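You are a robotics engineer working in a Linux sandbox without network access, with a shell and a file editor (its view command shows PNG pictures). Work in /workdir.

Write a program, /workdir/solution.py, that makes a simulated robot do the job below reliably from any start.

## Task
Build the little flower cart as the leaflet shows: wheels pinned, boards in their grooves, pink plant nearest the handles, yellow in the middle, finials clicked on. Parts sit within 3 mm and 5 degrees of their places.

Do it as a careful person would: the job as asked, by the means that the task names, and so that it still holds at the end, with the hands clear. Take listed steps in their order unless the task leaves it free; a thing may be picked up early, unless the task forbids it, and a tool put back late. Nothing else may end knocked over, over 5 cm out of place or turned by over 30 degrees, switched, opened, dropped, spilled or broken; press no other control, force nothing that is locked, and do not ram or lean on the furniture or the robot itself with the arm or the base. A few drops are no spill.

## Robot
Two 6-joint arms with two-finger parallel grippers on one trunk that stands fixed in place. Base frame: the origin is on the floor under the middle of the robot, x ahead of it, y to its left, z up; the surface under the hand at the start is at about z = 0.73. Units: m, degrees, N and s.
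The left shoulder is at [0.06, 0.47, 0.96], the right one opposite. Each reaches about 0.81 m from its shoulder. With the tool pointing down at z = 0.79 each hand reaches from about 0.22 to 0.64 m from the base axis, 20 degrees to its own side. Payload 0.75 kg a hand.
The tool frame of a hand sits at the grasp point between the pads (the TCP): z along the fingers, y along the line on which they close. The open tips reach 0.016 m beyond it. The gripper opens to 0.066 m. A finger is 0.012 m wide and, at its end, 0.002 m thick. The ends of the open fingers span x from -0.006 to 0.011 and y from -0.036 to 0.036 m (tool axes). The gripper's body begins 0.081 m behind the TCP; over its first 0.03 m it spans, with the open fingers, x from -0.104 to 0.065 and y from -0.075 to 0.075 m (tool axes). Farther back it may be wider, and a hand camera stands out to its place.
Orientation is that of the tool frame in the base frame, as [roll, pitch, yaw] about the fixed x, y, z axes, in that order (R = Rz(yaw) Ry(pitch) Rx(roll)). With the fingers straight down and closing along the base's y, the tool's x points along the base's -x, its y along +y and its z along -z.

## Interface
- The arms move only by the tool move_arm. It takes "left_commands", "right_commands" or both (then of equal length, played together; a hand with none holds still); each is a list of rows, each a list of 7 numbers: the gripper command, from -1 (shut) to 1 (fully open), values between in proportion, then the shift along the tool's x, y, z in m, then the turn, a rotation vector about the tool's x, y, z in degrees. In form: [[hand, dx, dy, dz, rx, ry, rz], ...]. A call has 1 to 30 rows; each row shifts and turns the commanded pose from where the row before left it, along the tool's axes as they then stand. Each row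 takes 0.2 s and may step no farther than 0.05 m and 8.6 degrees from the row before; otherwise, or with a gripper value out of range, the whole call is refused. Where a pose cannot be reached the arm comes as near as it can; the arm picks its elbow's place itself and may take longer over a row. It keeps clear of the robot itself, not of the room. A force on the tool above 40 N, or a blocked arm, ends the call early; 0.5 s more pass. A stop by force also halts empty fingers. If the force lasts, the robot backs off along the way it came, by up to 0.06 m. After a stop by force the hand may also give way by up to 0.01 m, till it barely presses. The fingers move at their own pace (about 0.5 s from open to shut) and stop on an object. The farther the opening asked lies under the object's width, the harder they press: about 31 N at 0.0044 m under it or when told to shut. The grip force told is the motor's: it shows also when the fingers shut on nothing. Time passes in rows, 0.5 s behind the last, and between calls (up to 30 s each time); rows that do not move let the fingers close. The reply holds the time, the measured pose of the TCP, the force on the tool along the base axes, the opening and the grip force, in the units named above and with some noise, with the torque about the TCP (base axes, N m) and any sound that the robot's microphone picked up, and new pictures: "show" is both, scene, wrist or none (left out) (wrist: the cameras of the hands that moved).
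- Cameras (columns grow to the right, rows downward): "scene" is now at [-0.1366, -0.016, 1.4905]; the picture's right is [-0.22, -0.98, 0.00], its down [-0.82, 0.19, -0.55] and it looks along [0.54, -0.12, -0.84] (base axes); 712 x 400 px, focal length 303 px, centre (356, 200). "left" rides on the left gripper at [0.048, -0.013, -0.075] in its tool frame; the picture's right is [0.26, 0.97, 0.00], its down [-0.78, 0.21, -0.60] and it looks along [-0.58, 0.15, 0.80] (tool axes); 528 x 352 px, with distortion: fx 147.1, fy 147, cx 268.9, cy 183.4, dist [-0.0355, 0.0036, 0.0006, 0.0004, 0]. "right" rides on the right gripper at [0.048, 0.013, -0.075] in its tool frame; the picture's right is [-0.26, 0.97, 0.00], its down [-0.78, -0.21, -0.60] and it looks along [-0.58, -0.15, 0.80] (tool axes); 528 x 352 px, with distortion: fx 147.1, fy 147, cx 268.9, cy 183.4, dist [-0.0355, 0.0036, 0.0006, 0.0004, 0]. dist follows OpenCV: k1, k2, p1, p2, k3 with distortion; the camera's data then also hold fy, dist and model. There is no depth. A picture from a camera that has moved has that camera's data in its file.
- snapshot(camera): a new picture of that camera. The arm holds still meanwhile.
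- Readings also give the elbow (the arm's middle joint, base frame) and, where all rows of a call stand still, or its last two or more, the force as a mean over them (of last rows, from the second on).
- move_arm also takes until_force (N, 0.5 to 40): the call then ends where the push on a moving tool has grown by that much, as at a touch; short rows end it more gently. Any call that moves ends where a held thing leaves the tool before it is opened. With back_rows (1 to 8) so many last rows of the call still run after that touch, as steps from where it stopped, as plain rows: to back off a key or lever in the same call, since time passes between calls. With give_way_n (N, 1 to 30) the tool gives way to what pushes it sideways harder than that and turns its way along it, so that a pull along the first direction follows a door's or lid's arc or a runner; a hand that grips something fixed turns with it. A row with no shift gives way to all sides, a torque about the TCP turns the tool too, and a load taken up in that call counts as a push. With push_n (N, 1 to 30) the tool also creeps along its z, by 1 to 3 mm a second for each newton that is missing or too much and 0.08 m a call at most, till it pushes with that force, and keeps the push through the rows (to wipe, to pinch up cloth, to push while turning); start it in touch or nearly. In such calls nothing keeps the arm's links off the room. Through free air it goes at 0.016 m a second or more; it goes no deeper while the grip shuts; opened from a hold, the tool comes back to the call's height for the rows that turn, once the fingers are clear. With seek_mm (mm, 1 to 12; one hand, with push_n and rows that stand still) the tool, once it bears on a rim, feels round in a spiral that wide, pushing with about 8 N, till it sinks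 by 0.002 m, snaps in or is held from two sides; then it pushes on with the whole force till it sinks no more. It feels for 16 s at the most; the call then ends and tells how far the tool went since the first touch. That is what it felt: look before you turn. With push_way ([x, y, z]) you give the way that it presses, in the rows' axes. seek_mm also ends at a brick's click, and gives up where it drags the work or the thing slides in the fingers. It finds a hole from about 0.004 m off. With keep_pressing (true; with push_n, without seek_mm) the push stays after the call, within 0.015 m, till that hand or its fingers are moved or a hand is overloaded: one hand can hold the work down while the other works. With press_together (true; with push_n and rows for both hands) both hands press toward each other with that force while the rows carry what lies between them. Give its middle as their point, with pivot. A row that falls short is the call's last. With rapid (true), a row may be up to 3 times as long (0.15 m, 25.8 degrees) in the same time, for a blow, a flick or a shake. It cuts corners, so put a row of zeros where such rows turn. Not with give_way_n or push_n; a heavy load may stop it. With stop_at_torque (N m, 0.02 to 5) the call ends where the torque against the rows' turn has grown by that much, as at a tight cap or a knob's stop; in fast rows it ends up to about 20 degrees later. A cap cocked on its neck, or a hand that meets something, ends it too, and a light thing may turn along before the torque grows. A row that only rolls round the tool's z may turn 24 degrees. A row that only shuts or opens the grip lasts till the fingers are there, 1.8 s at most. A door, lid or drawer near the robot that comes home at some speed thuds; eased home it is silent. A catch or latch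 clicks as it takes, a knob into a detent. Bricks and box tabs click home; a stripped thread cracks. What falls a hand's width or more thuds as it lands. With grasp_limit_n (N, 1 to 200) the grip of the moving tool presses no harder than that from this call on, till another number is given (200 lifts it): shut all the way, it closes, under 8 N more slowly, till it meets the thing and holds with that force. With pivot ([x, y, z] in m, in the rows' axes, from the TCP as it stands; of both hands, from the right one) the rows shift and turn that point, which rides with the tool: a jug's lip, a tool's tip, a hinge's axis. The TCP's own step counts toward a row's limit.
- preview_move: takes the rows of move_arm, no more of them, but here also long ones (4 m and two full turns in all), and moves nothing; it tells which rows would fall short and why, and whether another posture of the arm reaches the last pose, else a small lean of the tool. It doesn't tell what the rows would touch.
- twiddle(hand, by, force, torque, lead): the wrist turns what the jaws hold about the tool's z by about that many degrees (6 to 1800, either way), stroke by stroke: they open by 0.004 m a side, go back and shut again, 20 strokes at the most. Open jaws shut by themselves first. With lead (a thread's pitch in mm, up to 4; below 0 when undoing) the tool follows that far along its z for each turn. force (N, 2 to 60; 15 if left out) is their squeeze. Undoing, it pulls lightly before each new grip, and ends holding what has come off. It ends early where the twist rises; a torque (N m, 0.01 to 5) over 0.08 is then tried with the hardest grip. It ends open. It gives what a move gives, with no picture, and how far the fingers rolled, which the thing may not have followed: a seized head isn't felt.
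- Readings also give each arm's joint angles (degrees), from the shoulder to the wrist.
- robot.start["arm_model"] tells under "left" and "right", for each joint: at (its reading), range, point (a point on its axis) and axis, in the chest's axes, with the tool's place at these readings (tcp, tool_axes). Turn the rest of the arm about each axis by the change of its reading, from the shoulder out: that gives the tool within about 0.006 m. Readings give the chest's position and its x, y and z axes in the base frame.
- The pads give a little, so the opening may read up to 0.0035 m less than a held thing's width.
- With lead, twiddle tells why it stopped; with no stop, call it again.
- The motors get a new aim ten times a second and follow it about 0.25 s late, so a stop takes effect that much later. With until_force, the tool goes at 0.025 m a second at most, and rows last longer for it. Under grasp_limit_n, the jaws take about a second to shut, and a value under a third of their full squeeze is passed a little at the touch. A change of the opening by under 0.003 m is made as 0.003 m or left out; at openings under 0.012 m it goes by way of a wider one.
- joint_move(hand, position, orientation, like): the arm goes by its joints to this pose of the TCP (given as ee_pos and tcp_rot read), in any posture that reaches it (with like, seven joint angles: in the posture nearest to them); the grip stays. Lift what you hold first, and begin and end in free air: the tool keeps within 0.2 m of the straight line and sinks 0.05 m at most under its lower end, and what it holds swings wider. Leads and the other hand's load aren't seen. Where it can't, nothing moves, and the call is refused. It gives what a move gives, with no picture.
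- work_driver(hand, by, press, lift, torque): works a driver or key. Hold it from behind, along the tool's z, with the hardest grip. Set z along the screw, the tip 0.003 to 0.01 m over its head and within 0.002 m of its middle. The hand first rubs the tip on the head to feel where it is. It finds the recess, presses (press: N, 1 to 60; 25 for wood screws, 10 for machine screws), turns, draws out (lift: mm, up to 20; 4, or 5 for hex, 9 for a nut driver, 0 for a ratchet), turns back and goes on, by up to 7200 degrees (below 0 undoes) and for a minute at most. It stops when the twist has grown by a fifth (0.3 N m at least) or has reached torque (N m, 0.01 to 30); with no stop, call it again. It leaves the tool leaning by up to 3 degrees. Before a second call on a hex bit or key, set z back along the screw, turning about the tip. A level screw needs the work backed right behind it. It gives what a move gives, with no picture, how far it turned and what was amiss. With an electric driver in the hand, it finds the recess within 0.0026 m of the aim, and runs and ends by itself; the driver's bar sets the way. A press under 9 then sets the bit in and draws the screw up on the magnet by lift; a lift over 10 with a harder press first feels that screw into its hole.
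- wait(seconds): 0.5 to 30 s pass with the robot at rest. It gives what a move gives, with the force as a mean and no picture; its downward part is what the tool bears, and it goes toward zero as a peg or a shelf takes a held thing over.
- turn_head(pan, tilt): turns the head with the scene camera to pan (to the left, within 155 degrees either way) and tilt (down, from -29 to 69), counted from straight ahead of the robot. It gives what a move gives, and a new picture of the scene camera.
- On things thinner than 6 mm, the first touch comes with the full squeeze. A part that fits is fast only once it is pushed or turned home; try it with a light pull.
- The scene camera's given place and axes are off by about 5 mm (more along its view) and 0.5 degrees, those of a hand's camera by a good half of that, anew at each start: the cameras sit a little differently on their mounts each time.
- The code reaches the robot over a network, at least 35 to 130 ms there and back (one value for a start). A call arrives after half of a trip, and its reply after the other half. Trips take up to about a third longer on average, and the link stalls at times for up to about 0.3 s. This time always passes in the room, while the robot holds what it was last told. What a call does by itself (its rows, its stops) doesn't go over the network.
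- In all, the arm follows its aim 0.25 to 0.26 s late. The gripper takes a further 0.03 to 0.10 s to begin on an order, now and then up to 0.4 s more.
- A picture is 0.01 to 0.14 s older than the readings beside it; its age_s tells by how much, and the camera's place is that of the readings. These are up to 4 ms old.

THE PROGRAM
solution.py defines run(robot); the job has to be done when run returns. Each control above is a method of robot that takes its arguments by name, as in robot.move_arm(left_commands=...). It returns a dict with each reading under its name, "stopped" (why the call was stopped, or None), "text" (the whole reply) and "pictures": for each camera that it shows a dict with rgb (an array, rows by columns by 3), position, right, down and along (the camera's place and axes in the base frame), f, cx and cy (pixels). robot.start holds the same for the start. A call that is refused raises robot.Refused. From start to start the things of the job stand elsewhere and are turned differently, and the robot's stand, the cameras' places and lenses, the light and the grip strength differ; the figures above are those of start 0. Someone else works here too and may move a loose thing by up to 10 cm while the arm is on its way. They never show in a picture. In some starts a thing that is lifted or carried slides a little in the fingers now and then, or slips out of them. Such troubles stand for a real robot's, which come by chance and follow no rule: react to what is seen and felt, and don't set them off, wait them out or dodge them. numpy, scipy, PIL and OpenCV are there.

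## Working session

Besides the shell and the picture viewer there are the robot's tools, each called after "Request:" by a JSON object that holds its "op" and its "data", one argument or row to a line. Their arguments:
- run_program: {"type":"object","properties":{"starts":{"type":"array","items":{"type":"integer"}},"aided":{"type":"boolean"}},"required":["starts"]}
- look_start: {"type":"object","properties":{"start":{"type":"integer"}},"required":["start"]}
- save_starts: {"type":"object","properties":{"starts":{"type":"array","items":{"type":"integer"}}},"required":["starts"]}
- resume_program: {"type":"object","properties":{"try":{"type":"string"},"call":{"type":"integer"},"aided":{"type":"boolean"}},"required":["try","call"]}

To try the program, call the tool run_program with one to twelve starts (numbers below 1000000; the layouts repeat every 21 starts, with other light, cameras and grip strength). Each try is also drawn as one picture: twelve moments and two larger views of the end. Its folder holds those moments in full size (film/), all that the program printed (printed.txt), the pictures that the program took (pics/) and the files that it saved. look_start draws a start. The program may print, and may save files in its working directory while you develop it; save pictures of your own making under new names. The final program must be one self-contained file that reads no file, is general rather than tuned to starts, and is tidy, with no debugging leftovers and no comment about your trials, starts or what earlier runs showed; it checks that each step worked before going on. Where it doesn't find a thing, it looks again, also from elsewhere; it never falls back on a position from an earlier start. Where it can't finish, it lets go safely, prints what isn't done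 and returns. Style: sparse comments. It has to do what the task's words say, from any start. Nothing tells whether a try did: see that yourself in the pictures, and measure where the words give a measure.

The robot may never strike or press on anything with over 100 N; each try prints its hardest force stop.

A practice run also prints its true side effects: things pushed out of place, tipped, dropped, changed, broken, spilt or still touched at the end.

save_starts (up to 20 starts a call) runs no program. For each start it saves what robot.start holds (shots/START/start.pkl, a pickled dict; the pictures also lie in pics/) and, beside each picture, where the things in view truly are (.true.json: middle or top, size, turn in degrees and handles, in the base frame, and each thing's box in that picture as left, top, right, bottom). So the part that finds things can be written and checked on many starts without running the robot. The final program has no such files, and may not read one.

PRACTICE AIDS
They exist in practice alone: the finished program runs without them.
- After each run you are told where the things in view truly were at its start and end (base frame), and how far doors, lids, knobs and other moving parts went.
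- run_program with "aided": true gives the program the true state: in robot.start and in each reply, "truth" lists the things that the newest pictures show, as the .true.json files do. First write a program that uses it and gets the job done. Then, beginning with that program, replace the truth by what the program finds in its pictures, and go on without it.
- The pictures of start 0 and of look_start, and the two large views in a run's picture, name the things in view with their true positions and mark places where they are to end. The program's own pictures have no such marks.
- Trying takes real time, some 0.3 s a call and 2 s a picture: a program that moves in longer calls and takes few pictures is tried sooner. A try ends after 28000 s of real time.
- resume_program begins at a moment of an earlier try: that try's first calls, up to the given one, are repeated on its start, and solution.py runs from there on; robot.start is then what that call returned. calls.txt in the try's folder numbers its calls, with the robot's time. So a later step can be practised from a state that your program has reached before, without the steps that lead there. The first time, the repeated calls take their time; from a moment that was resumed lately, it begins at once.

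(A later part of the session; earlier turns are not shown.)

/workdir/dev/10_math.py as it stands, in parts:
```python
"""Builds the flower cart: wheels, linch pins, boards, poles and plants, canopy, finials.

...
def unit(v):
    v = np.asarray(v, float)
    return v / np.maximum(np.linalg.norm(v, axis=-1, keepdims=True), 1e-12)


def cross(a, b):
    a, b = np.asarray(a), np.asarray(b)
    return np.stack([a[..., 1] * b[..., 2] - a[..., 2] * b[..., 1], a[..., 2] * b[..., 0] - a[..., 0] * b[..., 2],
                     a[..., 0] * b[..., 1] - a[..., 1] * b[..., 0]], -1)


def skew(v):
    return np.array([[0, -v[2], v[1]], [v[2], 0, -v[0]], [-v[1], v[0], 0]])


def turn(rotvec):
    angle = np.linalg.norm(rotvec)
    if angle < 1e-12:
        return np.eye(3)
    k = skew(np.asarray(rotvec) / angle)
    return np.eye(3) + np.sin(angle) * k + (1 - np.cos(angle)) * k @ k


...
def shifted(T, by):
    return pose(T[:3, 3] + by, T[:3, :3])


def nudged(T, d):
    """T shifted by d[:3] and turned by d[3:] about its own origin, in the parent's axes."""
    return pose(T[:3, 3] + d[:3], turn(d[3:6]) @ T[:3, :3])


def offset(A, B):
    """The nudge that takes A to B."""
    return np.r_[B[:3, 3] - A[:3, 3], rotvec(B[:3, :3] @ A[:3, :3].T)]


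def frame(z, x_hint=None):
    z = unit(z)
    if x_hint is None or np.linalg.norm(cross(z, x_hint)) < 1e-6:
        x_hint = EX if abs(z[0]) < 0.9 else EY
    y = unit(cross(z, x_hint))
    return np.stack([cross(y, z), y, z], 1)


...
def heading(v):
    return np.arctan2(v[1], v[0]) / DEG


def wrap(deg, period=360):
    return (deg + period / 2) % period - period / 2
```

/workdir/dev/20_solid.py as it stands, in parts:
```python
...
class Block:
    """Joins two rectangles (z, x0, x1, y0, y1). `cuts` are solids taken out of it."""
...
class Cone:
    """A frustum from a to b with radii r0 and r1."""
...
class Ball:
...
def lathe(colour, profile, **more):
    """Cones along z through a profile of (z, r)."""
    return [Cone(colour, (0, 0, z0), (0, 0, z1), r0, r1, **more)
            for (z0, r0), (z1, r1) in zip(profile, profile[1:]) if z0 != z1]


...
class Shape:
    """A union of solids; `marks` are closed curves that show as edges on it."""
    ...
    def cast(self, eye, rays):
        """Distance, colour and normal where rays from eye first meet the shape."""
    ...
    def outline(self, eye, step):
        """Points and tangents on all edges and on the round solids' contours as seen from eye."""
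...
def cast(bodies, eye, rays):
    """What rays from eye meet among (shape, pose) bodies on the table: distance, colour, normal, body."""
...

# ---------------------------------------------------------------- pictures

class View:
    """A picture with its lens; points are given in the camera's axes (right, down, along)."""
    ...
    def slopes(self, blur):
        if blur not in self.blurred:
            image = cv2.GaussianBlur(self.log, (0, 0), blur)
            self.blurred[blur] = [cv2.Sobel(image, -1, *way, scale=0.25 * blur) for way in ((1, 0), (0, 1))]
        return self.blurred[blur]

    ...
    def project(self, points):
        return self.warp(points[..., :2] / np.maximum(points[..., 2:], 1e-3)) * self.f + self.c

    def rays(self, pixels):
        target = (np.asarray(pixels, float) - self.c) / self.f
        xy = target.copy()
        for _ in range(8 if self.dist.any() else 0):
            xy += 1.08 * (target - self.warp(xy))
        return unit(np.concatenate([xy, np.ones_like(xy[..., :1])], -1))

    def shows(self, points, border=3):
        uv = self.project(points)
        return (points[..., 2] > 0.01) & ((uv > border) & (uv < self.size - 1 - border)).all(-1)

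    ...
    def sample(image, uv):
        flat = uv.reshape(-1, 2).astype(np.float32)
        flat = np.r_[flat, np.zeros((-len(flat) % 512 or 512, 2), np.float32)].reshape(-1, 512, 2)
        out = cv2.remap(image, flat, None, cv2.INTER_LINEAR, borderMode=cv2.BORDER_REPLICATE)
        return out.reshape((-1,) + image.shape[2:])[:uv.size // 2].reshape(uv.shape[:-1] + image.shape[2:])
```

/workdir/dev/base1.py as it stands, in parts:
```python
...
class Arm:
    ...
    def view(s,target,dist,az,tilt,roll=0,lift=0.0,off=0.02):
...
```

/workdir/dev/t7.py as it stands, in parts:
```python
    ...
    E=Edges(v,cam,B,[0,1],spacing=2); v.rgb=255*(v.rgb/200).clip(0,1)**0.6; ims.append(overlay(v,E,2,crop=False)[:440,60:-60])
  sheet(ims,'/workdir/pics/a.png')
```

```bash
cd /workdir; cat > dev/30_shapes.py <<'EOF'


# ---------------------------------------------------------------- the kit and the robot as solids

def chassis():
    """Origin on the table under the deck's middle; the handles point along -x."""
    seats = [Cone(WOOD, (x, 0, 56), (x, 0, 64), 18.1) for x in (-53, 0, 53)]
    pin_holes = [Cone(DARK, (40, y, 30), (40, y, 48), 2.5, edges=False) for y in (-80.8, 80.8)]
    solids = [box(WHITE, (-119, 119), (-50, 50), (48, 56)), box(WOOD, (-81, 81), (-32, 32), (56, 64), cuts=seats),
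              box(WHITE, (87, 93), (-38.5, 38.5), (56, 94)), box(WHITE, (31, 49), (-49.8, 49.8), (30, 48)),
              Cone(WOOD, (40, -89, 39), (40, 89, 39), 6, cuts=pin_holes)]
    marks, a = [], np.arange(12) * np.pi / 6
    for s in (-1, 1):
        solids += [box(WHITE, (s * 100, s * 118), (-11, 11), (56, 80), cuts=[
                       Cone(DARK, (s * 109, 0, 56), (s * 109, 0, 78.7), 5.4),
                       Cone(WHITE, (s * 109, 0, 78.7), (s * 109, 0, 80), 5.4, 6.7, edges=False)]),
                   Cone(WOOD, (-119, s * 38, 52), (-160, s * 38, 58.5), 4),
                   box(WHITE, (-106, -94), (s * 30, s * 42), (0, 48)),
                   box(WHITE, (34, 46), (s * 28, s * 34), (0, 30), edges=False),
                   Cone(WOOD, (40, s * 89, 39), (40, s * 92, 39), 6, 3.8)]
        marks.append(np.c_[40 + 2.5 * np.cos(a), s * 80.8 + 2.5 * np.sin(a), 39 + np.sqrt(36 - (2.5 * np.cos(a)) ** 2)])
        for t in (-1, 1):
            solids.append(box(WHITE, (s * 82, s * 98), (t * 34, t * 50), (56, 90), cuts=[
                box(DARK, (s * 82, s * 86.6), (t * 38.6, t * 45.4), (56, 90)),
                box(DARK, (s * 86.6, s * 93.4), (t * 34, t * 38.6), (56, 90))]))
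    return Shape(solids, marks)


def wheel():
    bore = [Cone(DARK, (0, 0, -11), (0, 0, 11), 6.4, edges=False)]
    bore += [Cone(DARK, (0, 0, s * 9.6), (0, 0, s * 11), 6.4, 7.8, edges=False) for s in (-1, 1)]
    rim = Cone(RED, (0, 0, -4), (0, 0, 4), 36.6, cuts=[Cone(RED, (0, 0, -4), (0, 0, 4), 29)])
    return Shape([rim] + lathe(RED, [(-11, 10), (0, 12.6), (11, 10)], cuts=bore))


def board(half):
    return Shape([box(SAGE, (-half, half), (-3, 3), (-19, 19)),
                  box(WHITE, (7.5 - half, half - 7.5), (-3.1, 3.1), (-2.3, 2.3))])


def plant(colour):
    soil = [Cone(DARK, (0, 0, 40), (0, 0, 43.5), 20.5)]
    return Shape([*lathe(CLAY, [(0, 16.3), (32, 21.2)]), Cone(CLAY, (0, 0, 32), (0, 0, 43.5), 23, cuts=soil),
                  Ball(colour, (0, 0, 54), 18, edges=False)])


def canopy():
    solids = [box(WHITE, (-121, 121), (-9, 9), (33, 49),
                  cuts=[Cone(DARK, (x, 0, 33), (x, 0, 49), 3.6) for x in (-109, 109)])]
    for s, k in itertools.product((-1, 1), range(11)):
        colour, xs = (GREEN, WHITE)[k % 2], (22 * k - 121, 22 * k - 99)
        slope = pose((0, 0, 41.3 * MM), rz(90 - 90 * s) @ rx(-25.5))
        solids += [box(colour, xs, (9, 61), (-2, 0), T=slope), box(colour, xs, (s * 53, s * 55), (4, 15), edges=False)]
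    return Shape(solids)


def finger(s):
    """In the tool's axes, with the jaws shut."""
    sections = [(16, -1.65, 8.45, -0.1, 1.74), (-36, -20.7, 18.6, 5.24, 24.8), (-44, -23, 26, 6, 25.5),
                (-58, -25, 28, 7, 27), (-81, -23, 22, 8, 27)]
    sections = [(z, x0, x1, s * y0, s * y1) for z, x0, x1, y0, y1 in sections]
    return Shape([Block(BLACK, a, b, edges=a[0] > 0) for a, b in zip(sections, sections[1:])])


CHASSIS, WHEEL, CANOPY = chassis(), wheel(), canopy()
SIDE_BOARD, TAIL_BOARD = board(86), board(38)
PLANTS = {'pink': plant(PINK), 'yellow': plant(YELLOW), 'purple': plant(PURPLE)}
PIN = Shape(lathe(BRASS, [(-19, 2), (0, 2), (0, 6), (16, 6)]))
POLE = Shape(lathe(WOOD, [(0, 5), (130, 5), (130, 3.2), (150.5, 3.2), (154, 1.6)]))
FINIAL = Shape([Ball(RED, (0, 0, 3), 9.2), Cone(RED, (0, 0, -12), (0, 0, -2), 6.8)])
BOARD_RACK = Shape([box(WOOD, (-97.5, 97.5), (-65, 65), (0, 18))])
WHEEL_RACK = Shape([box(WOOD, (-90, 90), (-50, 50), (0, 27))])
LEAFLET = Shape([box(WHITE, (0, 3), (-210, 210), (0, 280), T=pose(R=ry(20)))])
FINGERS = finger(-1), finger(1)
PALM = Shape([box(BLACK, (-104, 65), (-75, 75), (-135, -81), edges=False),
              Cone(BLACK, (0, 0, -135), (0, 0, -235), 50, edges=False)])
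LINK = Shape([Cone(BLACK, (0, 0, -30), (0, 0, 330), 42, edges=False)])
PLINTH = Shape([box(BLACK, (-300, 210), (-650, 650), (0, 100), edges=False)])
EOF
cat > dev/40_world.py <<'EOF'


# ---------------------------------------------------------------- what is known of the places (a Kalman filter)

def sigmas(mm, deg):
    """Six standard deviations from one or three for the shift and one or three for the turn."""
    return np.r_[np.broadcast_to(mm, 3) * MM, np.broadcast_to(deg, 3) * DEG]


def carried(A, B):
    """How a nudge of pose A shows in a pose B that rides on it."""
    M = np.eye(6)
    M[:3, 3:] = -skew(B[:3, 3] - A[:3, 3])
    return M


def both(R):
    return np.kron(np.eye(2), R[:3, :3])


class World:
    SIZE = 6 * 40

    def __init__(self):
        self.P, self.used, self.things, self.arms = np.zeros((self.SIZE, self.SIZE)), 0, [], []

    def allot(self, sigma):
        k = slice(self.used, self.used + 6)
        self.used += 6
        self.reset(k, np.diag(sigma ** 2))
        return k

    def reset(self, k, spread):
        self.P[k], self.P[:, k] = 0, 0
        self.P[k, k] = spread

    def correct(self, J, noise, y, after):
        """Takes in that J @ state, blurred by noise, turned out as y with covariance `after`."""
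        S = J @ self.P @ J.T + noise + 1e-12 * np.eye(len(y))
        K = np.linalg.solve(S, J @ self.P).T
        self.P -= K @ (S - after) @ K.T
        self.P = (self.P + self.P.T) / 2
        for node in self.arms + self.things:
            node.amend(K @ y)

    def solids(self):
        return [t for t in self.things if t.shape and t.T is not None]

    def bodies(self, without=()):
        return [(t.shape, t.pose()) for t in self.solids() if t not in without] + self.links()

    def links(self, without=None):
        return [body for arm in self.arms if arm is not without for body in arm.links(arm.posture())]


class Thing:
    """Something whose pose T on its parent (or in the room) is estimated; T is None while it is not found."""

    def __init__(self, world, name, shape=None, parent=None, T=None, sigma=np.zeros(6)):
        self.world, self.name, self.shape, self.parent, self.T = world, name, shape, parent, T
        self.k = world.allot(sigma)
        world.things.append(self)

    def pose(self):
        return self.parent.pose() @ self.T if self.parent else self.T

    def jacobian(self):
        J, A = np.zeros((6, World.SIZE)), np.eye(4)
        if self.parent:
            A = self.parent.pose()
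            J = carried(A, A @ self.T) @ self.parent.jacobian()
        J[:, self.k] += both(A)
        return J

    def amend(self, d):
        if self.T is not None:
            self.T = nudged(self.T, d[self.k])

    def set(self, parent, T, sigma):
        self.parent, self.T = parent, T
        self.world.reset(self.k, np.diag(sigma ** 2))

    def loosen(self, sigma):
        self.world.P[self.k, self.k] += np.diag(sigma ** 2)

    def pass_to(self, parent):
        """Changes the parent, keeping the pose and what is known about it."""
        T, J = self.pose(), self.jacobian()
        if parent:
            A = parent.pose()
            T, J = inv(A) @ T, both(A).T @ (J - carried(A, T) @ parent.jacobian())
        F = np.eye(World.SIZE)
        F[self.k] = J
        self.parent, self.T, self.world.P = parent, T, F @ self.world.P @ F.T

    def rides_on(self, other):
        return self is other or self.parent is other or isinstance(self.parent, Thing) and self.parent.rides_on(other)

    def doubt(self, other):
        """Covariance of this pose as seen from another thing, in the room's axes."""
        J = self.jacobian() - carried(other.pose(), self.pose()) @ other.jacobian()
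        return J @ self.world.P @ J.T


def fit_thing(world, view, camera, thing, least=0.5, tries=2500):
    """Fits one thing's edges and, if enough of them are found, corrects the world. Returns the fit."""
    things = world.solids()
    J = np.r_[camera.jacobian(), thing.jacobian()]
    noise = np.diag(np.r_[sigmas(0.05, 0.04), sigmas(0.12, 0.06 + 0.003 / thing.shape.radius)] ** 2)
    riders = [i for i, t in enumerate(things) if camera.parent and t.rides_on(camera.parent)]
    fit = Fit(view, camera.pose(), world.bodies(), things.index(thing), J @ world.P @ J.T + noise, riders).run(tries)
    fit.good = fit.seen > 4 and fit.match > least
    if fit.good:
        world.correct(J, noise, fit.y, fit.after)
    return fit
EOF
python3 - <<'EOF'
import re
s=open('/workdir/dev/25_edges.py').read()
open('/workdir/dev/old_edges.py','w').write(s)
EOF
cat > dev/25_edges.py <<'EOF'


# ---------------------------------------------------------------- model edges against picture edges

def shade(colour, normal):
    return np.log(COLOURS[colour] * (0.68 + 0.32 * normal[..., 2:]) + 25)


class Edges:
    """The visible edge points of one of the bodies, with the step in colour expected across each."""

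    def __init__(self, view, cam, bodies, wanted):
        (shape, T), eye = bodies[wanted], cam[:3, 3]
        far = max(np.linalg.norm(put(T, shape.centre) - eye), 0.08)
        step = 2.0 ** (round(2 * np.log2(3 * far / view.f[0])) / 2)
        local, tangent = shape.outline(put(inv(T), eye), step)
        p = put(inv(cam) @ T, local)
        uv = view.project(p)
        run = (view.project(put(inv(cam) @ T, local + tangent * 1e-4)) - uv) * step / 1e-4
        keep = view.shows(p) & (np.linalg.norm(run, axis=1) > 0.3)
        local, uv, run, far = local[keep], uv[keep], run[keep], np.linalg.norm(p[keep], axis=1)
        normal = unit(run) @ [[0, 1], [-1, 0]]

        def look(k, side):
            at = np.r_[uv[k] - side * normal[k], uv[k] + side * normal[k]]
            return zip(*(np.split(x, 2) for x in cast(bodies, eye, view.rays(at) @ cam[:3, :3].T)))

        (ta, ca, na, wa), (tb, cb, nb, wb) = look(slice(None), 0.06)
        slack = 0.001 + far * 0.012
        on = ((wa == wanted) & (abs(ta - far) < slack)) | ((wb == wanted) & (abs(tb - far) < slack))
        marked = (ca != cb) | (abs(ta - tb) > 0.004) | ((na * nb).sum(1) < 0.75)
        k = np.flatnonzero(on & marked & (np.minimum(ta, tb) > far - slack) & ((ca != BLACK) | (cb != BLACK)))
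        (_, ca2, na2, _), (_, cb2, nb2, _) = look(k, 1.7)
        ca, cb, na, nb = ca[k], cb[k], na[k], nb[k]
        clean = (ca == ca2) & (cb == cb2) & ((na * na2).sum(1) > 0.45) & ((nb * nb2).sum(1) > 0.45)
        change = shade(cb, np.where(clean[:, None], nb2, nb)) - shade(ca, np.where(clean[:, None], na2, na))
        light = change.mean(1, keepdims=True)
        hue, unknown = change - light, (ca * cb == UNKNOWN) & (np.maximum(ca, cb) != BLACK)
        tint = np.linalg.norm(hue, axis=1)
        self.either = np.where(unknown, tint < 0.25, (tint < 0.12) & (abs(light[:, 0]) < 0.2))
        self.way = unit(np.where(self.either[:, None], 1, hue + 0.3 * light * ~unknown[:, None]))
        self.expected = np.maximum((change * self.way).sum(1), 0.2)
        self.weight = np.minimum(np.linalg.norm(run[k], axis=1) / 3, 1) * np.where(clean, 1, 0.3) / (1 + self.either)
        self.local, self.uv, self.normal = local[k], uv[k], normal[k]

    def match(self, view, reach):
        """Three candidate offsets (px along the normal) for each point, and their strengths."""
        steps, n = np.arange(-2 * reach - 1, 2 * reach + 2) / 2, self.normal[:, None]
        at = self.uv[:, None] + n * steps[:, None]
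        s = ((view.sample(view.log, at + n) - view.sample(view.log, at - n)) * self.way[:, None]).sum(-1)
        s = np.where(self.either[:, None], abs(s), s)
        s = s / (abs(s) + 0.35 * self.expected[:, None])
        peak = np.where((s[:, 1:-1] >= s[:, :-2]) & (s[:, 1:-1] > s[:, 2:]), s[:, 1:-1], 0)
        best = np.argsort(-peak, 1)[:, :3]
        strength, where = np.take_along_axis(peak, best, 1), steps[1:-1][best]
        fine = where[..., None] + np.arange(-5, 6) / 2
        raw = view.sample(view.linear, self.uv[:, None, None] + n[:, None] * fine[..., None])
        slope = ((raw[:, :, 4:] - raw[:, :, :-4]) * (raw[:, :, 8:9] - raw[:, :, 2:3])).sum(-1)
        j = slope[..., 1:-1].argmax(-1)[..., None]
        a, b, c = (np.take_along_axis(slope, j + i, -1)[..., 0] for i in range(3))
        sub = np.clip(0.5 * (a - c) / np.minimum(a - 2 * b + c, -1e-12), -1, 1)
        return where + (j[..., 0] - 2 + sub) / 2, np.where(strength > 0.3, strength, 0)


class Fit:
    """Nudges a camera and a body (twelve numbers y, prior covariance `spread`) till the edges agree.

    `riders` are the bodies that move with the camera. `match` is the share of the edges that was found.
    """

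    def __init__(self, view, cam, bodies, wanted, spread, riders=()):
        self.view, self.cam, self.bodies, self.wanted, self.riders = view, cam, bodies, wanted, riders
        self.spread = self.after = spread + 1e-12 * np.eye(12)
        self.firm, self.y = np.linalg.inv(self.spread), np.zeros(12)
        self.match = self.score = 0.0
        self.trace()

    def placed(self, y):
        return nudged(self.cam, y[:6]), nudged(self.bodies[self.wanted][1], y[6:])

    def trace(self):
        cam, T = self.placed(self.y)
        bodies = [(shape, T if i == self.wanted else cam @ inv(self.cam) @ U if i in self.riders else U)
                  for i, (shape, U) in enumerate(self.bodies)]
        self.edges = Edges(self.view, cam, bodies, self.wanted)
        self.seen = self.edges.weight.sum()

    def pixels(self, y):
        """Where the edge points fall for y, and how they move with it."""
        cam, T = self.placed(y)
        points = put(T, self.edges.local)
        p = put(inv(cam), points)
        uv = self.view.project(p)
        D = np.stack([self.view.project(p + 1e-5 * axis) - uv for axis in cam[:3, :3]], -1) / 1e-5
        swing = [cross((points - U[:3, 3])[:, None], D) for U in (cam, T)]
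        return uv, np.concatenate([-D, -swing[0], D, swing[1]], -1)

    def refine(self, y, reach, scales):
        """Robust least squares on the picture's edges within reach (px); returns y and its score."""
        e = self.edges
        e.uv = self.pixels(y)[0]
        found, strength = e.match(self.view, reach)
        rows = np.arange(len(found))
        for scale in scales:
            uv, J = self.pixels(y)
            J = (J * e.normal[..., None]).sum(1)
            miss = found - ((uv - e.uv) * e.normal).sum(1)[:, None]
            like = strength ** 2 / (1 + (miss / scale) ** 2) ** 2
            best = like.argmax(1)
            self.miss, self.like = miss[rows, best], like[rows, best]
            w = e.weight * self.like / max(scale, 0.6) ** 2 / (1 + self.seen / 150)
            self.after = np.linalg.inv(self.firm + (J.T * w) @ J)
            y = y + self.after @ (J.T @ (w * self.miss) - self.firm @ y)
        return y, (e.weight * self.like).sum() - 0.5 * y @ self.firm @ y

    def guesses(self, tries):
        """A few well separated values of y that suit the picture, by an annealed random search."""
        rng, e = np.random.default_rng(1), self.edges
        k = rng.choice(len(e.uv), min(len(e.uv), 200), replace=False, p=e.weight / self.seen)
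        uv, J = self.pixels(self.y)
        root = np.linalg.cholesky(self.spread)
        across = (J[k] * e.normal[k][..., None]).sum(1) @ root / np.sqrt(len(k))
        _, size, modes = np.linalg.svd(across, full_matrices=False)
        if size[0] < 1:
            return []
        size, root = size[size > 0.4], root @ modes[size > 0.4].T
        move = (J[k] @ root).reshape(-1, len(size))
        probe = (e.normal[k][:, :, None] * e.way[k][:, None]).reshape(-1, 6).astype(np.float32)
        z = rng.normal(size=(int(tries * min(1, size[0] / 6)), len(size))) * 1.3
        for blur in (3.0, 2.0, 1.5, 1.0)[2 * int(size[0] < 3):]:
            at = uv[k] + (z @ move.T).reshape(len(z), -1, 2)
            s = sum(np.einsum('ijk,jk->ij', self.view.sample(g, at), probe[:, 3 * i:3 * i + 3])
                    for i, g in enumerate(self.view.slopes(blur)))
            s = np.where(e.either[k], abs(s), s)
            score = (s / (abs(s) + 0.35 * e.expected[k])).mean(1) - 0.004 * (z * z).sum(1)
            rest, kept = z[np.argsort(-score)[:300]], []
            while len(rest) and len(kept) < 8 * blur:
                kept.append(rest[0])
                rest = rest[np.linalg.norm((rest - rest[0]) * size, axis=1) > 1.2 * blur]
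            z = np.repeat(kept, 30, 0)
            jitter = rng.normal(size=z.shape) * np.minimum(0.5 * blur / size, 0.7)
            z += jitter * (np.arange(len(z)) % 30 > 0)[:, None]
        return [root @ z for z in kept[:4]]

    def run(self, tries):
        if self.seen > 2:
            trials = [self.refine(self.refine(y, 4, (2.5, 1.5))[0], 2, (1, 0.8)) for y in [self.y] + self.guesses(tries)]
            self.y = max(trials, key=lambda trial: trial[1])[0]
            self.trace()
        if self.seen > 2:
            self.y, self.score = self.refine(self.y, 3, (1.2, 0.8, 0.6, 0.5))
            self.match = self.edges.weight @ ((self.like > 0.04) & (abs(self.miss) < 0.8)) / self.seen
        return self
EOF
```

```text
(no output)
```

```bash
cd /workdir; cat > dev/45_search.py <<'EOF'


# ---------------------------------------------------------------- finding things by their colours

def unlike(seen, expected):
    """From 0 to 1, how little two log colours agree."""
    d = seen - expected
    light, tint = d.mean(-1), expected.std(-1) * 1.73
    return 1 - np.exp(-0.5 * (((d * d).sum(-1) - 3 * light ** 2) / (0.09 + 0.2 * tint) ** 2 + (light / 0.3) ** 2))


def on_bench(points):
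    return (abs(points[..., 0] - 0.54) < 0.34) & (abs(points[..., 1] - 0.07) < 0.58)


def resting(shape, R, height=TABLE):
    return pose((0, 0, height - (shape.hull @ R.T)[:, 2].min()), R)


class Search:
    """Looks in one picture for what the known bodies do not explain."""

    def __init__(self, view, cam, bodies):
        self.view, self.cam, self.eye = view, cam, cam[:3, 3]
        size = tuple(int(n) for n in view.size)
        rays = self.rays(np.stack(np.meshgrid(np.arange(0, size[0], 2), np.arange(0, size[1], 2)), -1) + 0.5)
        far, colour, normal, _ = (x.reshape(rays.shape[:2] + x.shape[1:]) for x in cast(bodies, self.eye, rays.reshape(-1, 3)))
        bench = on_bench(self.eye + rays * far[..., None])
        bare = view.rgb[::2, ::2][bench & (colour == GREY)]
        self.log = np.log(view.rgb * (COLOURS[GREY] / np.median(bare, 0) if len(bare) > 300 else 1) + 25).astype(np.float32)
        self.far, self.bench, expected = (cv2.resize(x.astype(np.float32), size, interpolation=cv2.INTER_NEAREST)
                                          for x in (far, bench, shade(colour, normal)))
        self.odd = np.min([unlike(self.log, np.roll(expected, by, (0, 1)))
                           for by in ((0, 0), (2, 0), (-2, 0), (0, 2), (0, -2))], 0)

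    def rays(self, pixels):
        return self.view.rays(pixels) @ self.cam[:3, :3].T

    def at_height(self, pixel, z):
        ray = self.rays(pixel)
        return self.eye + ray * (z - self.eye[2]) / min(ray[2], -0.05)

    def seeds(self, colours, radius, count):
        gain = self.odd - np.min([unlike(self.log, shade(c, 0.6 * EZ)) for c in colours], 0)
        reach = self.view.f[0] * radius / np.median(self.far[self.bench > 0])
        blurred, seeds = cv2.GaussianBlur(np.maximum(gain, 0) * self.bench, (0, 0), max(1.0, reach / 2.5)), []
        while len(seeds) < count and blurred.max() > 0.02:
            v, u = np.unravel_index(blurred.argmax(), blurred.shape)
            seeds.append(np.array([u, v], float))
            cv2.circle(blurred, (int(u), int(v)), int(reach * 0.8) + 3, 0, -1)
        return seeds

    def rate(self, parts, R, pixel, span):
        """Slides a picture of the parts, turned by R, about a pixel. Returns the best (quality, pixel, pose)."""
        shape = parts[0][0]
        T = resting(shape, R)
        centre = put(T, shape.centre)
        middle = self.at_height(pixel, centre[2])
        far = np.linalg.norm(middle - self.eye)
        size = min(self.view.f[0] * shape.radius / far, 150)
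        stride = max(size / 16, 0.7)
        grid = np.stack(np.meshgrid(*[np.arange(-22, 23) * stride] * 2), -1).reshape(-1, 2)
        placed = shifted(T, middle - centre)
        depth, colour, normal, which = cast([(s, placed @ U) for s, U in parts], self.eye, self.rays(pixel + grid))
        mask = (which >= 0).reshape(45, 45).astype(np.uint8)
        gap, band = (2 * int(px / stride + 1) + 1 for px in (1, 3 + size / 10))
        ring = cv2.dilate(mask, np.ones((band, band))) > cv2.dilate(mask, np.ones((gap, gap)))
        inner, outer = (k[::len(k) // n + 1] for k, n in ((np.flatnonzero(mask), 250), (np.flatnonzero(ring), 100)))
        if not len(inner):
            return -1.0, pixel, placed
        shifts = pixel + np.stack(np.meshgrid(*[np.linspace(-1, 1, 11) * (span * size + 1)] * 2), -1).reshape(-1, 2)
        at, sample = shifts[:, None] + grid[inner], self.view.sample
        shown = (sample(self.far, at) > depth[inner] - 0.01) & ((at > 0) & (at < self.view.size - 1)).all(-1)
        gain = sample(self.odd, at) - unlike(sample(self.log, at), shade(colour[inner], normal[inner]))
        quality = (gain * shown).sum(1) / np.maximum(shown.sum(1), 0.6 * len(inner))
        quality -= 0.5 * sample(self.odd, shifts[:, None] + grid[outer]).mean(1) if len(outer) else 0
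        best = quality.argmax()
        return quality[best], shifts[best], shifted(T, self.at_height(shifts[best], centre[2]) - centre)

    def find(self, parts, rests, count=4):
        """Likely poses of the parts on the table, as (quality, pose), the best first.

        `rests` holds (orientation, period of its heading in degrees); the first part carries the others.
        """
        found = []
        colours = {int(c) for shape, _ in parts for c in shape.colour} - {DARK}
        for seed in self.seeds(colours, parts[0][0].radius, count):
            turns = [rz(yaw) @ R for R, period in rests for yaw in range(0, period, 15)]
            quality, pixel, T = max((self.rate(parts, R, seed, 0.5) for R in turns), key=lambda r: r[0])
            for step in (8, 4) if quality > 0 else ():
                quality, pixel, T = max((self.rate(parts, rz(yaw) @ T[:3, :3], pixel, step / 50)
                                         for yaw in (0, -step, step)), key=lambda r: r[0])
            if quality > 0 and on_bench(T[:3, 3]):
                found.append((quality, T))
        return sorted(found, key=lambda r: -r[0])
EOF
cat > dev/50_arm.py <<'EOF'


# ---------------------------------------------------------------- the arms

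UPPER, FORE, HAND, KINK = np.hypot(0.3, 0.06), 0.3, 0.1997, np.arctan2(0.06, 0.3) / DEG
LOWEST, HIGHEST = np.array([[-150, -90, 27, -120, 14, -168], [150, 64, 165, 120, 118, 168]])
LEVER = np.array([9, 9, 6, 3.5, 3.5, 1.5]) * MM
PAD = np.array([3.4, 0, 16]) * MM


def chain(shoulder, q):
    """Each joint's axis and place, and the tool's pose."""
    A = rz(q[0])
    elbow = shoulder + A @ ry(q[1] + KINK)[:, 2] * UPPER
    B = A @ ry(q[1] + q[2] - 90)
    wrist = elbow + B[:, 0] * FORE
    C = B @ rx(q[3]) @ ry(q[4])
    axes = np.array([EZ, A[:, 1], A[:, 1], B[:, 0], C[:, 1], C[:, 0]])
    return axes, np.array([shoulder, shoulder, elbow, wrist, wrist, wrist]), pose(wrist + C[:, 0] * HAND, C @ rx(q[5]) @ ry(90))


def solve(shoulder, T):
    """The joint angles for a pose of the tool, with the wrist bent downward; None if it is too far."""
    w = T[:3, 3] - T[:3, 2] * HAND - shoulder
    d = np.linalg.norm(w)
    if not 0.1 < d < UPPER + FORE:
        return None
    lift = np.arccos((UPPER ** 2 + d * d - FORE ** 2) / (2 * UPPER * d)) / DEG
    bend = np.arccos((UPPER ** 2 + FORE ** 2 - d * d) / (2 * UPPER * FORE)) / DEG
    q = [heading(w), np.arccos(w[2] / d) / DEG - lift - KINK, 180 - bend + KINK]
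    M = (rz(q[0]) @ ry(q[1] + q[2] - 90)).T @ T[:3, :3] @ ry(-90)
    wrist = np.arctan2(M[1, 0], -M[2, 0]), np.arccos(np.clip(M[0, 0], -1, 1)), np.arctan2(M[0, 1], M[0, 2])
    return np.r_[q, np.array(wrist) / DEG]


def told_pose(reply, side):
    return pose(reply[side + '_ee_pos'], Rotation.from_euler('xyz', reply[side + '_tcp_rot'], degrees=True).as_matrix())


class Arm:
    """An arm whose true posture is its reading plus estimated offsets."""

    DRIFT = sigmas(1.0, 0.3)

    def __init__(self, world, robot, side):
        self.world, self.robot, self.side = world, robot, side
        s = 1 if side == 'left' else -1
        self.signs = np.array([-s, 1, 1, -s, 1, -s])
        self.shoulder = np.array([0.06, s * 0.47, 0.96])
        self.offsets, self.drift = np.zeros(6), np.zeros(6)
        self.k_offsets, self.k_drift = world.allot(np.array([1.0, 1.0, 1.2, 3, 3, 3]) * DEG), world.allot(self.DRIFT)
        axes = [[s * 0.2566, -0.7755, -0.5769], [0.9665, s * 0.2049, s * 0.1544], [0, -0.5972, 0.8021]]
        self.mount = pose((0.048, -s * 0.013, -0.075), Rotation.from_matrix(axes).as_matrix())
        self.camera = Thing(world, side, None, self, self.mount, sigmas(2.5, 0.4))
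        self.palm = Thing(world, 'palm', PALM, self, pose())
        self.fingers = [Thing(world, 'finger', shape, self, pose()) for shape in FINGERS]
        self.load, self.q = None, None
        self.read(robot.start)
        world.arms.append(self)

    def read(self, reply):
        self.gap = reply[self.side + '_finger_gap']
        for s, finger in zip((-1, 1), self.fingers):
            finger.T = pose((0, s * self.gap / 2, 0))
        self.stands_at(told_pose(reply, self.side), np.delete(reply[self.side + '_joint angles'], 2) * self.signs)

    def stands_at(self, T, roughly=None):
        q = solve(self.shoulder, T)
        if roughly is not None and (q is None or abs(q - roughly).max() > 5):
            q = roughly
        kept = 1 if self.q is None else np.exp(-np.linalg.norm((q - self.q) * LEVER) / 0.4)
        P, k = self.world.P, self.k_drift
        P[k] *= kept
        P[:, k] *= kept
        P[k, k] += np.diag(self.DRIFT ** 2) * (1 - kept ** 2)
        self.q, self.drift, self.known = q, self.drift * kept, None

    def amend(self, d):
        self.offsets = self.offsets + d[self.k_offsets] / DEG
        self.drift, self.known = self.drift + d[self.k_drift], None

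    def posture(self):
        return self.q + self.offsets

    def tool(self, posture):
        return nudged(chain(self.shoulder, posture)[2], self.drift)

    def pose(self):
        if self.known is None:
            self.known = self.tool(self.posture())
        return self.known

    def jacobian(self):
        axes, places, T = chain(self.shoulder, self.posture())
        J = np.zeros((6, World.SIZE))
        J[:, self.k_offsets] = np.c_[cross(axes, T[:3, 3] - places), axes].T
        J[:, self.k_drift] = np.eye(6)
        return J

    def reach(self, T, slack=0):
        """The posture for a true pose of the tool, or None."""
        q = solve(self.shoulder, nudged(T, -self.drift))
        return q if q is not None and (q > LOWEST - slack).all() and (q < HIGHEST + slack).all() else None

    def links(self, posture):
        _, places, _ = chain(self.shoulder, posture)
        return [(LINK, pose(a, frame(b - a))) for a, b in (places[1:3], places[2:4])]
EOF
cat > dev/lib.py <<'EOF'
import sys, json, glob, pickle, time
from PIL import Image
SRC=sorted(glob.glob('/workdir/dev/[0-9][0-9]_*.py'))
for f in SRC: exec(compile(open(f).read(),f,'exec'))
def load(path):
    d=json.load(open(path[:-4]+'.json')); d['rgb']=np.array(Image.open(path).convert('RGB')); v=View(d); v.path=path; return v
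def render(view,cam,bodies):
    W,H=view.size; u,v=np.meshgrid(np.arange(W),np.arange(H)); rays=view.rays(np.stack([u,v],-1).reshape(-1,2))@cam[:3,:3].T
    out=[]
    for k in range(0,len(rays),20000):
        t,c,n,w=cast(bodies,cam[:3,3],rays[k:k+20000]); out.append(COLOURS[c]*(0.68+0.32*n[:,2:]+0.08*n[:,:1]))
    return np.concatenate(out).reshape(H,W,3).astype(np.uint8)
def overlay(view,Es,sc=3,crop=True,pad=15,flip=True):
    """Es: list of (uv, normal, residual or None)"""
    im=cv2.resize(view.rgb.clip(0,255).astype(np.uint8),None,fx=sc,fy=sc,interpolation=cv2.INTER_CUBIC)
    for uv,nn,res in Es:
        for k,(p,n) in enumerate(zip(uv,nn)):
            t=np.array([n[1],-n[0]])*0.6; a=((p+0.5-t)*sc-0.5)*16; b=((p+0.5+t)*sc-0.5)*16
            col=(0,255,255) if res is None else ((0,255,0) if abs(res[k])<0.5 else (255,255,0) if abs(res[k])<1.0 else (255,0,255))
            cv2.line(im,tuple(int(x) for x in a),tuple(int(x) for x in b),col,1,cv2.LINE_AA,4)
    uv=np.concatenate([e[0] for e in Es]) if Es else []
    if crop is True and len(uv):
        lo=np.maximum(uv.min(0)-pad,0).astype(int)*sc; hi=(uv.max(0)+pad).astype(int)*sc; im=im[lo[1]:hi[1],lo[0]:hi[0]]
    elif isinstance(crop,tuple): im=im[crop[1]*sc:crop[3]*sc,crop[0]*sc:crop[2]*sc]
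    return im[::-1,::-1] if view.size[0]==528 and flip else im
def fitE(f):
    if f.seen<=2: return (np.zeros((0,2)),np.zeros((0,2)),None)
    return (f.pixels(f.y)[0],f.edges.normal,np.where(f.like>0.04,f.miss,9) if getattr(f,'good',True) else None)
def sheet(ims,out,W=1900):
    rows=[[]]
    for i in ims:
        if rows[-1] and sum(j.shape[1] for j in rows[-1])+i.shape[1]>W: rows.append([])
        rows[-1].append(i)
    S=np.zeros((sum(max(j.shape[0] for j in r) for r in rows),max(sum(j.shape[1] for j in r) for r in rows),3),np.uint8); y=0
    for r in rows:
        x=0
        for j in r: S[y:y+j.shape[0],x:x+j.shape[1]]=j; x+=j.shape[1]
        y+=max(j.shape[0] for j in r)
    Image.fromarray(S).save(out)
def show(T): return '[%.4f %.4f %.4f | %.1f %.1f %.1f]'%(*T[:3,3],*Rotation.from_matrix(T[:3,:3]).as_euler('xyz',degrees=True))
EOF
cat > dev/t8.py <<'EOF'
exec(open('/workdir/dev/lib.py').read())
class R: pass
I=np.eye(3)
def mm(*p): return np.array(p)*MM
BR=[(BOARD_RACK,pose())]+[(s,pose(mm(0,y,25))) for s,y in ((SIDE_BOARD,-50),(SIDE_BOARD,0),(TAIL_BOARD,50))]
WR=[(WHEEL_RACK,pose())]+[(WHEEL,pose(mm(-45,y,52),rx(90))) for y in (-30,30)]+[(POLE,pose(mm(65,y,6))) for y in (-30,30)]
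items=[('leaflet',[(LEAFLET,pose())],[(I,1)],1),('canopy',[(CANOPY,pose())],[(I,180)],1),('wheel rack',WR,[(I,360)],1),('board rack',BR,[(I,360)],1),('chassis',[(CHASSIS,pose())],[(I,360)],1)]
items+=[(n,[(s,pose())],[(I,1)],1) for n,s in PLANTS.items()]+[('finial',[(FINIAL,pose())],[(ry(81),360)],2),('pin',[(PIN,pose())],[(ry(90),360)],0)]
ims=[]
for s in map(int,sys.argv[1:]):
    L=pickle.load(open(f'runs/011_start{s}/log.pkl','rb'))
    r=R(); r.start=[x for x in L if x[0]=='head'][0][1]
    w=World(); arms=[Arm(w,r,x) for x in ('left','right')]
    v=View(r.start['pictures']['scene']); cam=v.told
    head=Thing(w,'head',None,None,cam,sigmas(4,0.5)); Thing(w,'plinth',PLINTH,None,pose((0,0,TABLE)))
    t0=time.time(); Es=[]; print('==',s)
    for name,parts,rests,n in items:
        S=Search(v,head.pose(),w.bodies()); f=S.find(parts,rests,3 if parts[0][0].radius>0.05 else 6)
        line=name+': '+' '.join('%.2f(%.3f,%.3f,%.0f)'%(q,*T[:2,3],heading(T[:3,0])) for q,T in f[:3])
        for q,T in f[:n]:
            th=Thing(w,name,parts[0][0],None,T,sigmas((10,10,0.1),(0.05,0.05,5)))
            for sh,U in parts[1:]: Thing(w,'part',sh,th,U,sigmas(0.3,0.5))
            ft=fit_thing(w,v,head,th,0.35); Es.append(fitE(ft)); line+=' | %.2f/%.0f %s'%(ft.match,ft.seen,show(th.pose()))
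        print(line)
    print('t',time.time()-t0, [(t['name'][-6:],t['centre'][:2],t['yaw']) for t in r.start['truth'] if t['name'] in ('linch pin','ball finial','cart chassis')])
    ims.append(overlay(v,Es,3))
sheet(ims,'pics/a.png')
EOF
python3 dev/t8.py 0 3
```

```text
== 0
leaflet: 
canopy: 0.14(0.632,0.214,86) | 0.92/207 [0.6278 0.2130 0.7260 | -0.0 -0.0 87.2]
wheel rack: 0.57(0.588,-0.274,-86) 0.57(0.588,-0.274,-86) | 0.93/64 [0.5871 -0.2728 0.7300 | -0.0 -0.0 -87.3]
board rack: 0.28(0.472,0.311,-86) | 0.87/63 [0.4709 0.3100 0.7300 | 0.0 -0.0 -86.0]
chassis: 0.28(0.444,0.039,90) | 0.80/228 [0.4432 0.0391 0.7300 | -0.0 -0.0 89.8]
pink: 0.47(0.472,-0.201,-12) 0.20(0.327,-0.337,-4) 0.19(0.364,-0.247,4) | 0.70/17 [0.4708 -0.2010 0.7300 | -0.0 0.0 -12.0]
yellow: 0.51(0.325,-0.335,12) 0.51(0.325,-0.336,-12) 0.18(0.364,-0.247,0) | 0.66/19 [0.3240 -0.3355 0.7300 | -0.0 -0.0 12.0]
purple: 0.52(0.363,-0.247,-4) 0.52(0.364,-0.248,-4) | 0.76/18 [0.3634 -0.2478 0.7300 | -0.0 -0.0 -4.0]
finial: 0.32(0.607,0.044,172) 0.14(0.595,0.476,-120) | 0.89/19 [0.6061 0.0440 0.7386 | 0.0 81.0 171.9] | 0.73/17 [0.5937 0.4743 0.7386 | -0.0 81.0 -119.8]
pin: 0.50(0.579,-0.455,173) 0.48(0.567,-0.447,-49)
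t 4.856930255889893 [('hassis', [0.443, 0.021], 89.0), ('finial', [0.597, 0.479], -61.0), ('finial', [0.607, 0.045], 159.0)]
== 3
leaflet: 
canopy: 0.23(0.598,0.275,79) | 0.94/223 [0.5919 0.2717 0.7260 | -0.0 -0.0 77.2]
wheel rack: 0.51(0.654,-0.102,-90) 0.07(0.378,0.335,-83) 0.05(0.376,0.337,-83) | 0.81/61 [0.6521 -0.1017 0.7300 | 0.0 -0.0 -90.6]
board rack: 0.35(0.393,0.347,-79) | 0.93/84 [0.3916 0.3455 0.7300 | 0.0 -0.0 -80.9]
chassis: 0.17(0.365,0.090,-101) | 0.69/323 [0.3664 0.0898 0.7300 | -0.0 0.0 -99.5]
pink: 0.48(0.477,-0.127,-8) 0.25(0.395,-0.358,-8) 0.21(0.447,-0.207,8) | 0.69/19 [0.4773 -0.1272 0.7300 | -0.0 -0.0 -8.0]
yellow: 0.57(0.392,-0.355,-12) 0.56(0.392,-0.356,-8) 0.20(0.447,-0.207,0) | 0.75/20 [0.3915 -0.3550 0.7300 | -0.0 -0.0 -12.0]
purple: 0.51(0.446,-0.208,-4) | 0.76/19 [0.4463 -0.2086 0.7300 | 0.0 -0.0 -4.0]
finial: 0.31(0.524,-0.004,-71) 0.23(0.500,0.503,-30) | 0.91/14 [0.5234 -0.0035 0.7386 | 0.0 81.0 -71.1] | 0.96/16 [0.4993 0.5015 0.7386 | 0.0 81.0 -30.4]
pin: 0.53(0.558,-0.429,-52) 0.52(0.564,-0.437,131)
t 4.758181810379028 [('hassis', [0.363, 0.062], 80.0), ('ch pin', [0.563, -0.173], -98.0), ('ch pin', [0.515, -0.28], -179.0), ('finial', [0.506, 0.491], 143.0), ('finial', [0.523, -0.013], 106.0)]
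```

```bash
cd /workdir; sed -i 's/(s \* 53, s \* 55), (4, 15)/(s * 53, s * 55), (0, 15)/' dev/30_shapes.py
cat > dev/t9.py <<'EOF'
exec(open('/workdir/dev/lib.py').read())
class R: pass
I=np.eye(3)
def mm(*p): return np.array(p)*MM
BR=[(BOARD_RACK,pose())]+[(s,pose(mm(0,y,25))) for s,y in ((SIDE_BOARD,-50),(SIDE_BOARD,0),(TAIL_BOARD,50))]
WR=[(WHEEL_RACK,pose())]+[(WHEEL,pose(mm(-45,y,52),rx(90))) for y in (-30,30)]+[(POLE,pose(mm(65,y,6))) for y in (-30,30)]
items=[('canopy',[(CANOPY,pose())],[(I,180)],1),('wheel rack',WR,[(I,360)],1),('board rack',BR,[(I,360)],1),('chassis',[(CHASSIS,pose())],[(I,360)],1)]
items+=[(n,[(s,pose())],[(I,1)],1) for n,s in PLANTS.items()]+[('finial',[(FINIAL,pose())],[(ry(81),360)],2)]
NM={id(WHEEL):'wheel',id(POLE):'pole',id(SIDE_BOARD):'side',id(TAIL_BOARD):'tail'}
ims=[]; STAT=[]
def stats(v,cam,w):
    S=Search(v,cam.pose(),w.bodies()); uv=np.stack(np.meshgrid(np.arange(2,v.size[0]-2,2),np.arange(2,v.size[1]-2,2)),-1).reshape(-1,2)
    t,c,n,wh=cast(w.bodies(),S.eye,S.rays(uv)); k=(c!=GREY)&(c!=UNKNOWN)&(c!=BLACK); uv,c,n=uv[k],c[k],n[k]
    ok=np.ones(len(uv),bool)
    for d in ((1,1),(-1,1),(1,-1),(-1,-1)):
        _,c2,n2,_=cast(w.bodies(),S.eye,S.rays(uv+np.array(d)*0.9)); ok&=(c2==c)&((n*n2).sum(1)>0.7)
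    STAT.append((cam.name,c[ok],n[ok],S.log[uv[ok,1],uv[ok,0]]))
for s in map(int,sys.argv[1:]):
    L=pickle.load(open(f'runs/011_start{s}/log.pkl','rb'))
    r=R(); r.start=[x for x in L if x[0]=='head'][0][1]
    w=World(); arms={x:Arm(w,r,x) for x in ('left','right')}
    v=View(r.start['pictures']['scene']); cam=v.told
    head=Thing(w,'head',None,None,cam,sigmas(4,0.5)); Thing(w,'plinth',PLINTH,None,pose((0,0,TABLE)))
    t0=time.time(); print('==',s); kit=[]
    for name,parts,rests,n in items:
        S=Search(v,head.pose(),w.bodies()); f=S.find(parts,rests,2 if parts[0][0].radius>0.05 else 6)
        for q,T in f[:n]:
            if name=='chassis':
                tr=[t for t in r.start['truth'] if 'chassis' in t['name']][0]
                if abs(wrap(heading(T[:3,0])-tr['yaw']))>90: T=T@pose(R=rz(180))
            if name=='finial':
                tr=min([t for t in r.start['truth'] if 'finial' in t['name']],key=lambda t:np.linalg.norm(T[:3,3]-t['centre'])); T=pose(T[:3,3],rz(tr['yaw']+180)@ry(81))
            th=Thing(w,name,parts[0][0],None,T,sigmas((10,10,0.1),(0.05,0.05,5))); kit.append(th)
            for sh,U in parts[1:]: kit.append(Thing(w,NM[id(sh)],sh,th,U,sigmas(0.5,1)))
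            ft=fit_thing(w,v,head,th,0.35)
    stats(v,head,w)
    for x in L:
        if x[0]=='move' : arms[x[1]].read(x[4])
        if x[0]!='snap': continue
        a=arms[x[1]]; v=View(x[3]['pictures'][x[1]]); a.stands_at(v.told@inv(a.mount)); Es=[]; line=x[1]; t0=time.time()
        def size(t):
            p=put(inv(a.camera.pose()),put(t.pose(),t.shape.centre)); return v.shows(p)*t.shape.radius/np.linalg.norm(p)
        for th in a.fingers+sorted([t for t in kit if size(t)>0.03],key=lambda t:-size(t)):
            ft=fit_thing(w,v,a.camera,th,0.5); Es.append(fitE(ft)); line+=' %s %.2f/%.0f'%(th.name[:6],ft.match,ft.seen)
        print(line,'| t %.1f'%(time.time()-t0),a.offsets.round(1),(offset(a.mount,a.camera.T)/sigmas(1,1)).round(1)); ims.append(overlay(v,Es,2,crop=False)); stats(v,a.camera,w)
sheet(ims[:4],'pics/a.png',2200); pickle.dump(STAT,open('dev/stat.pkl','wb'))
EOF
python3 dev/t9.py 0 1 2 3 4 5 6 7 8 9
```

```text
== 0
left finger 0.97/71 finger 1.00/58 board  0.87/77 side 0.55/81 side 0.70/82 wheel  0.00/0 tail 0.45/32 pole 0.00/0 pole 0.00/0 pink 0.00/0 purple 1.00/6 wheel 0.00/0 wheel 0.00/0 finial 1.00/17 finial 0.97/21 | t 0.2 [-0.2 -0.2 -0.   0.3  0.3  1.2] [ 1.7  3.3  3.5 -0.1  0.1 -0.2]
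left finger 1.00/51 finger 0.98/56 board  0.88/62 side 0.81/34 wheel  0.92/56 pole 0.61/14 pole 0.66/14 tail 0.72/40 pink 0.70/18 purple 0.71/17 wheel 0.49/25 wheel 0.70/28 yellow 0.61/15 finial 0.94/5 | t 0.2 [ 0.1 -0.2  0.   0.2  0.2  1.7] [ 1.7  3.3  3.4 -0.1  0.2 -0.2]
right finger 1.00/48 finger 1.00/65 wheel  0.97/73 pole 0.78/32 pole 0.82/29 board  0.44/18 purple 0.32/34 yellow 0.28/32 pink 0.60/19 side 0.20/4 side 0.00/0 wheel 0.49/50 wheel 0.75/48 tail 0.00/0 | t 0.3 [-0.8 -0.3  0.1  2.2 -1.7  3.5] [ 0.1  1.2  0.3 -0.3 -0.   0.2]
right finger 0.95/55 finger 1.00/56 wheel  0.89/100 board  0.52/65 side 0.45/29 side 0.42/19 pink 0.70/37 wheel 0.65/57 wheel 0.68/58 tail 0.48/9 finial 0.96/13 | t 0.2 [-0.4 -0.4  0.3  2.4 -2.1  3.9] [ 0.1  1.2  0.4 -0.3 -0.1  0.2]
== 1
left finger 0.98/61 finger 1.00/55 chassi 0.49/25 board  0.63/90 side 0.60/82 side 0.55/61 wheel  0.00/0 tail 0.38/32 pole 0.00/0 pole 0.00/0 pink 0.67/20 wheel 0.00/0 wheel 0.00/0 finial 0.90/20 finial 0.00/0 | t 0.3 [-0.6 -0.5  0.2  1.  -0.1 -0.8] [-0.1 -2.7 -0.4 -0.1  0.1  0.1]
left finger 0.93/49 finger 0.98/49 chassi 0.44/331 board  0.76/75 side 0.88/38 side 0.88/58 wheel  0.89/50 pole 0.42/14 pole 0.42/13 pink 0.58/20 tail 0.66/45 purple 0.25/4 wheel 0.50/35 yellow 0.00/0 wheel 0.61/31 | t 0.3 [-1.3 -0.6  0.6  1.1 -1.5 -1.4] [-0.  -2.9 -0.3 -0.2  0.   0. ]
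right finger 0.98/55 finger 1.00/61 chassi 0.80/18 wheel  0.88/69 pole 0.65/31 pole 0.70/29 board  0.00/0 yellow 0.27/32 purple 0.53/39 side 0.00/0 side 0.00/0 pink 0.75/26 wheel 0.64/39 wheel 0.63/44 tail 0.00/0 | t 0.4 [ 0.5  0.3  0.3 -0.7 -0.3  0.7] [ 4.7  2.  -4.6 -0.1  0.1  0.1]
right finger 0.94/48 finger 1.00/52 chassi 0.74/278 wheel  0.89/82 board  0.74/52 pole 1.00/25 pole 1.00/18 side 0.53/24 side 0.54/17 pink 0.26/23 purple 0.49/32 wheel 0.67/56 wheel 0.78/50 tail 0.51/9 | t 0.3 [ 0.6  0.3  0.1 -1.1  0.1  1. ] [ 4.7  2.1 -4.8 -0.   0.2  0.1]
== 2Traceback (most recent call last):
  File "/workdir/dev/t9.py", line 32, in <module>
    tr=min([t for t in r.start['truth'] if 'finial' in t['name']],key=lambda t:np.linalg.norm(T[:3,3]-t['centre'])); T=pose(T[:3,3],rz(tr['yaw']+180)@ry(81))
ValueError: min() iterable argument is empty
```

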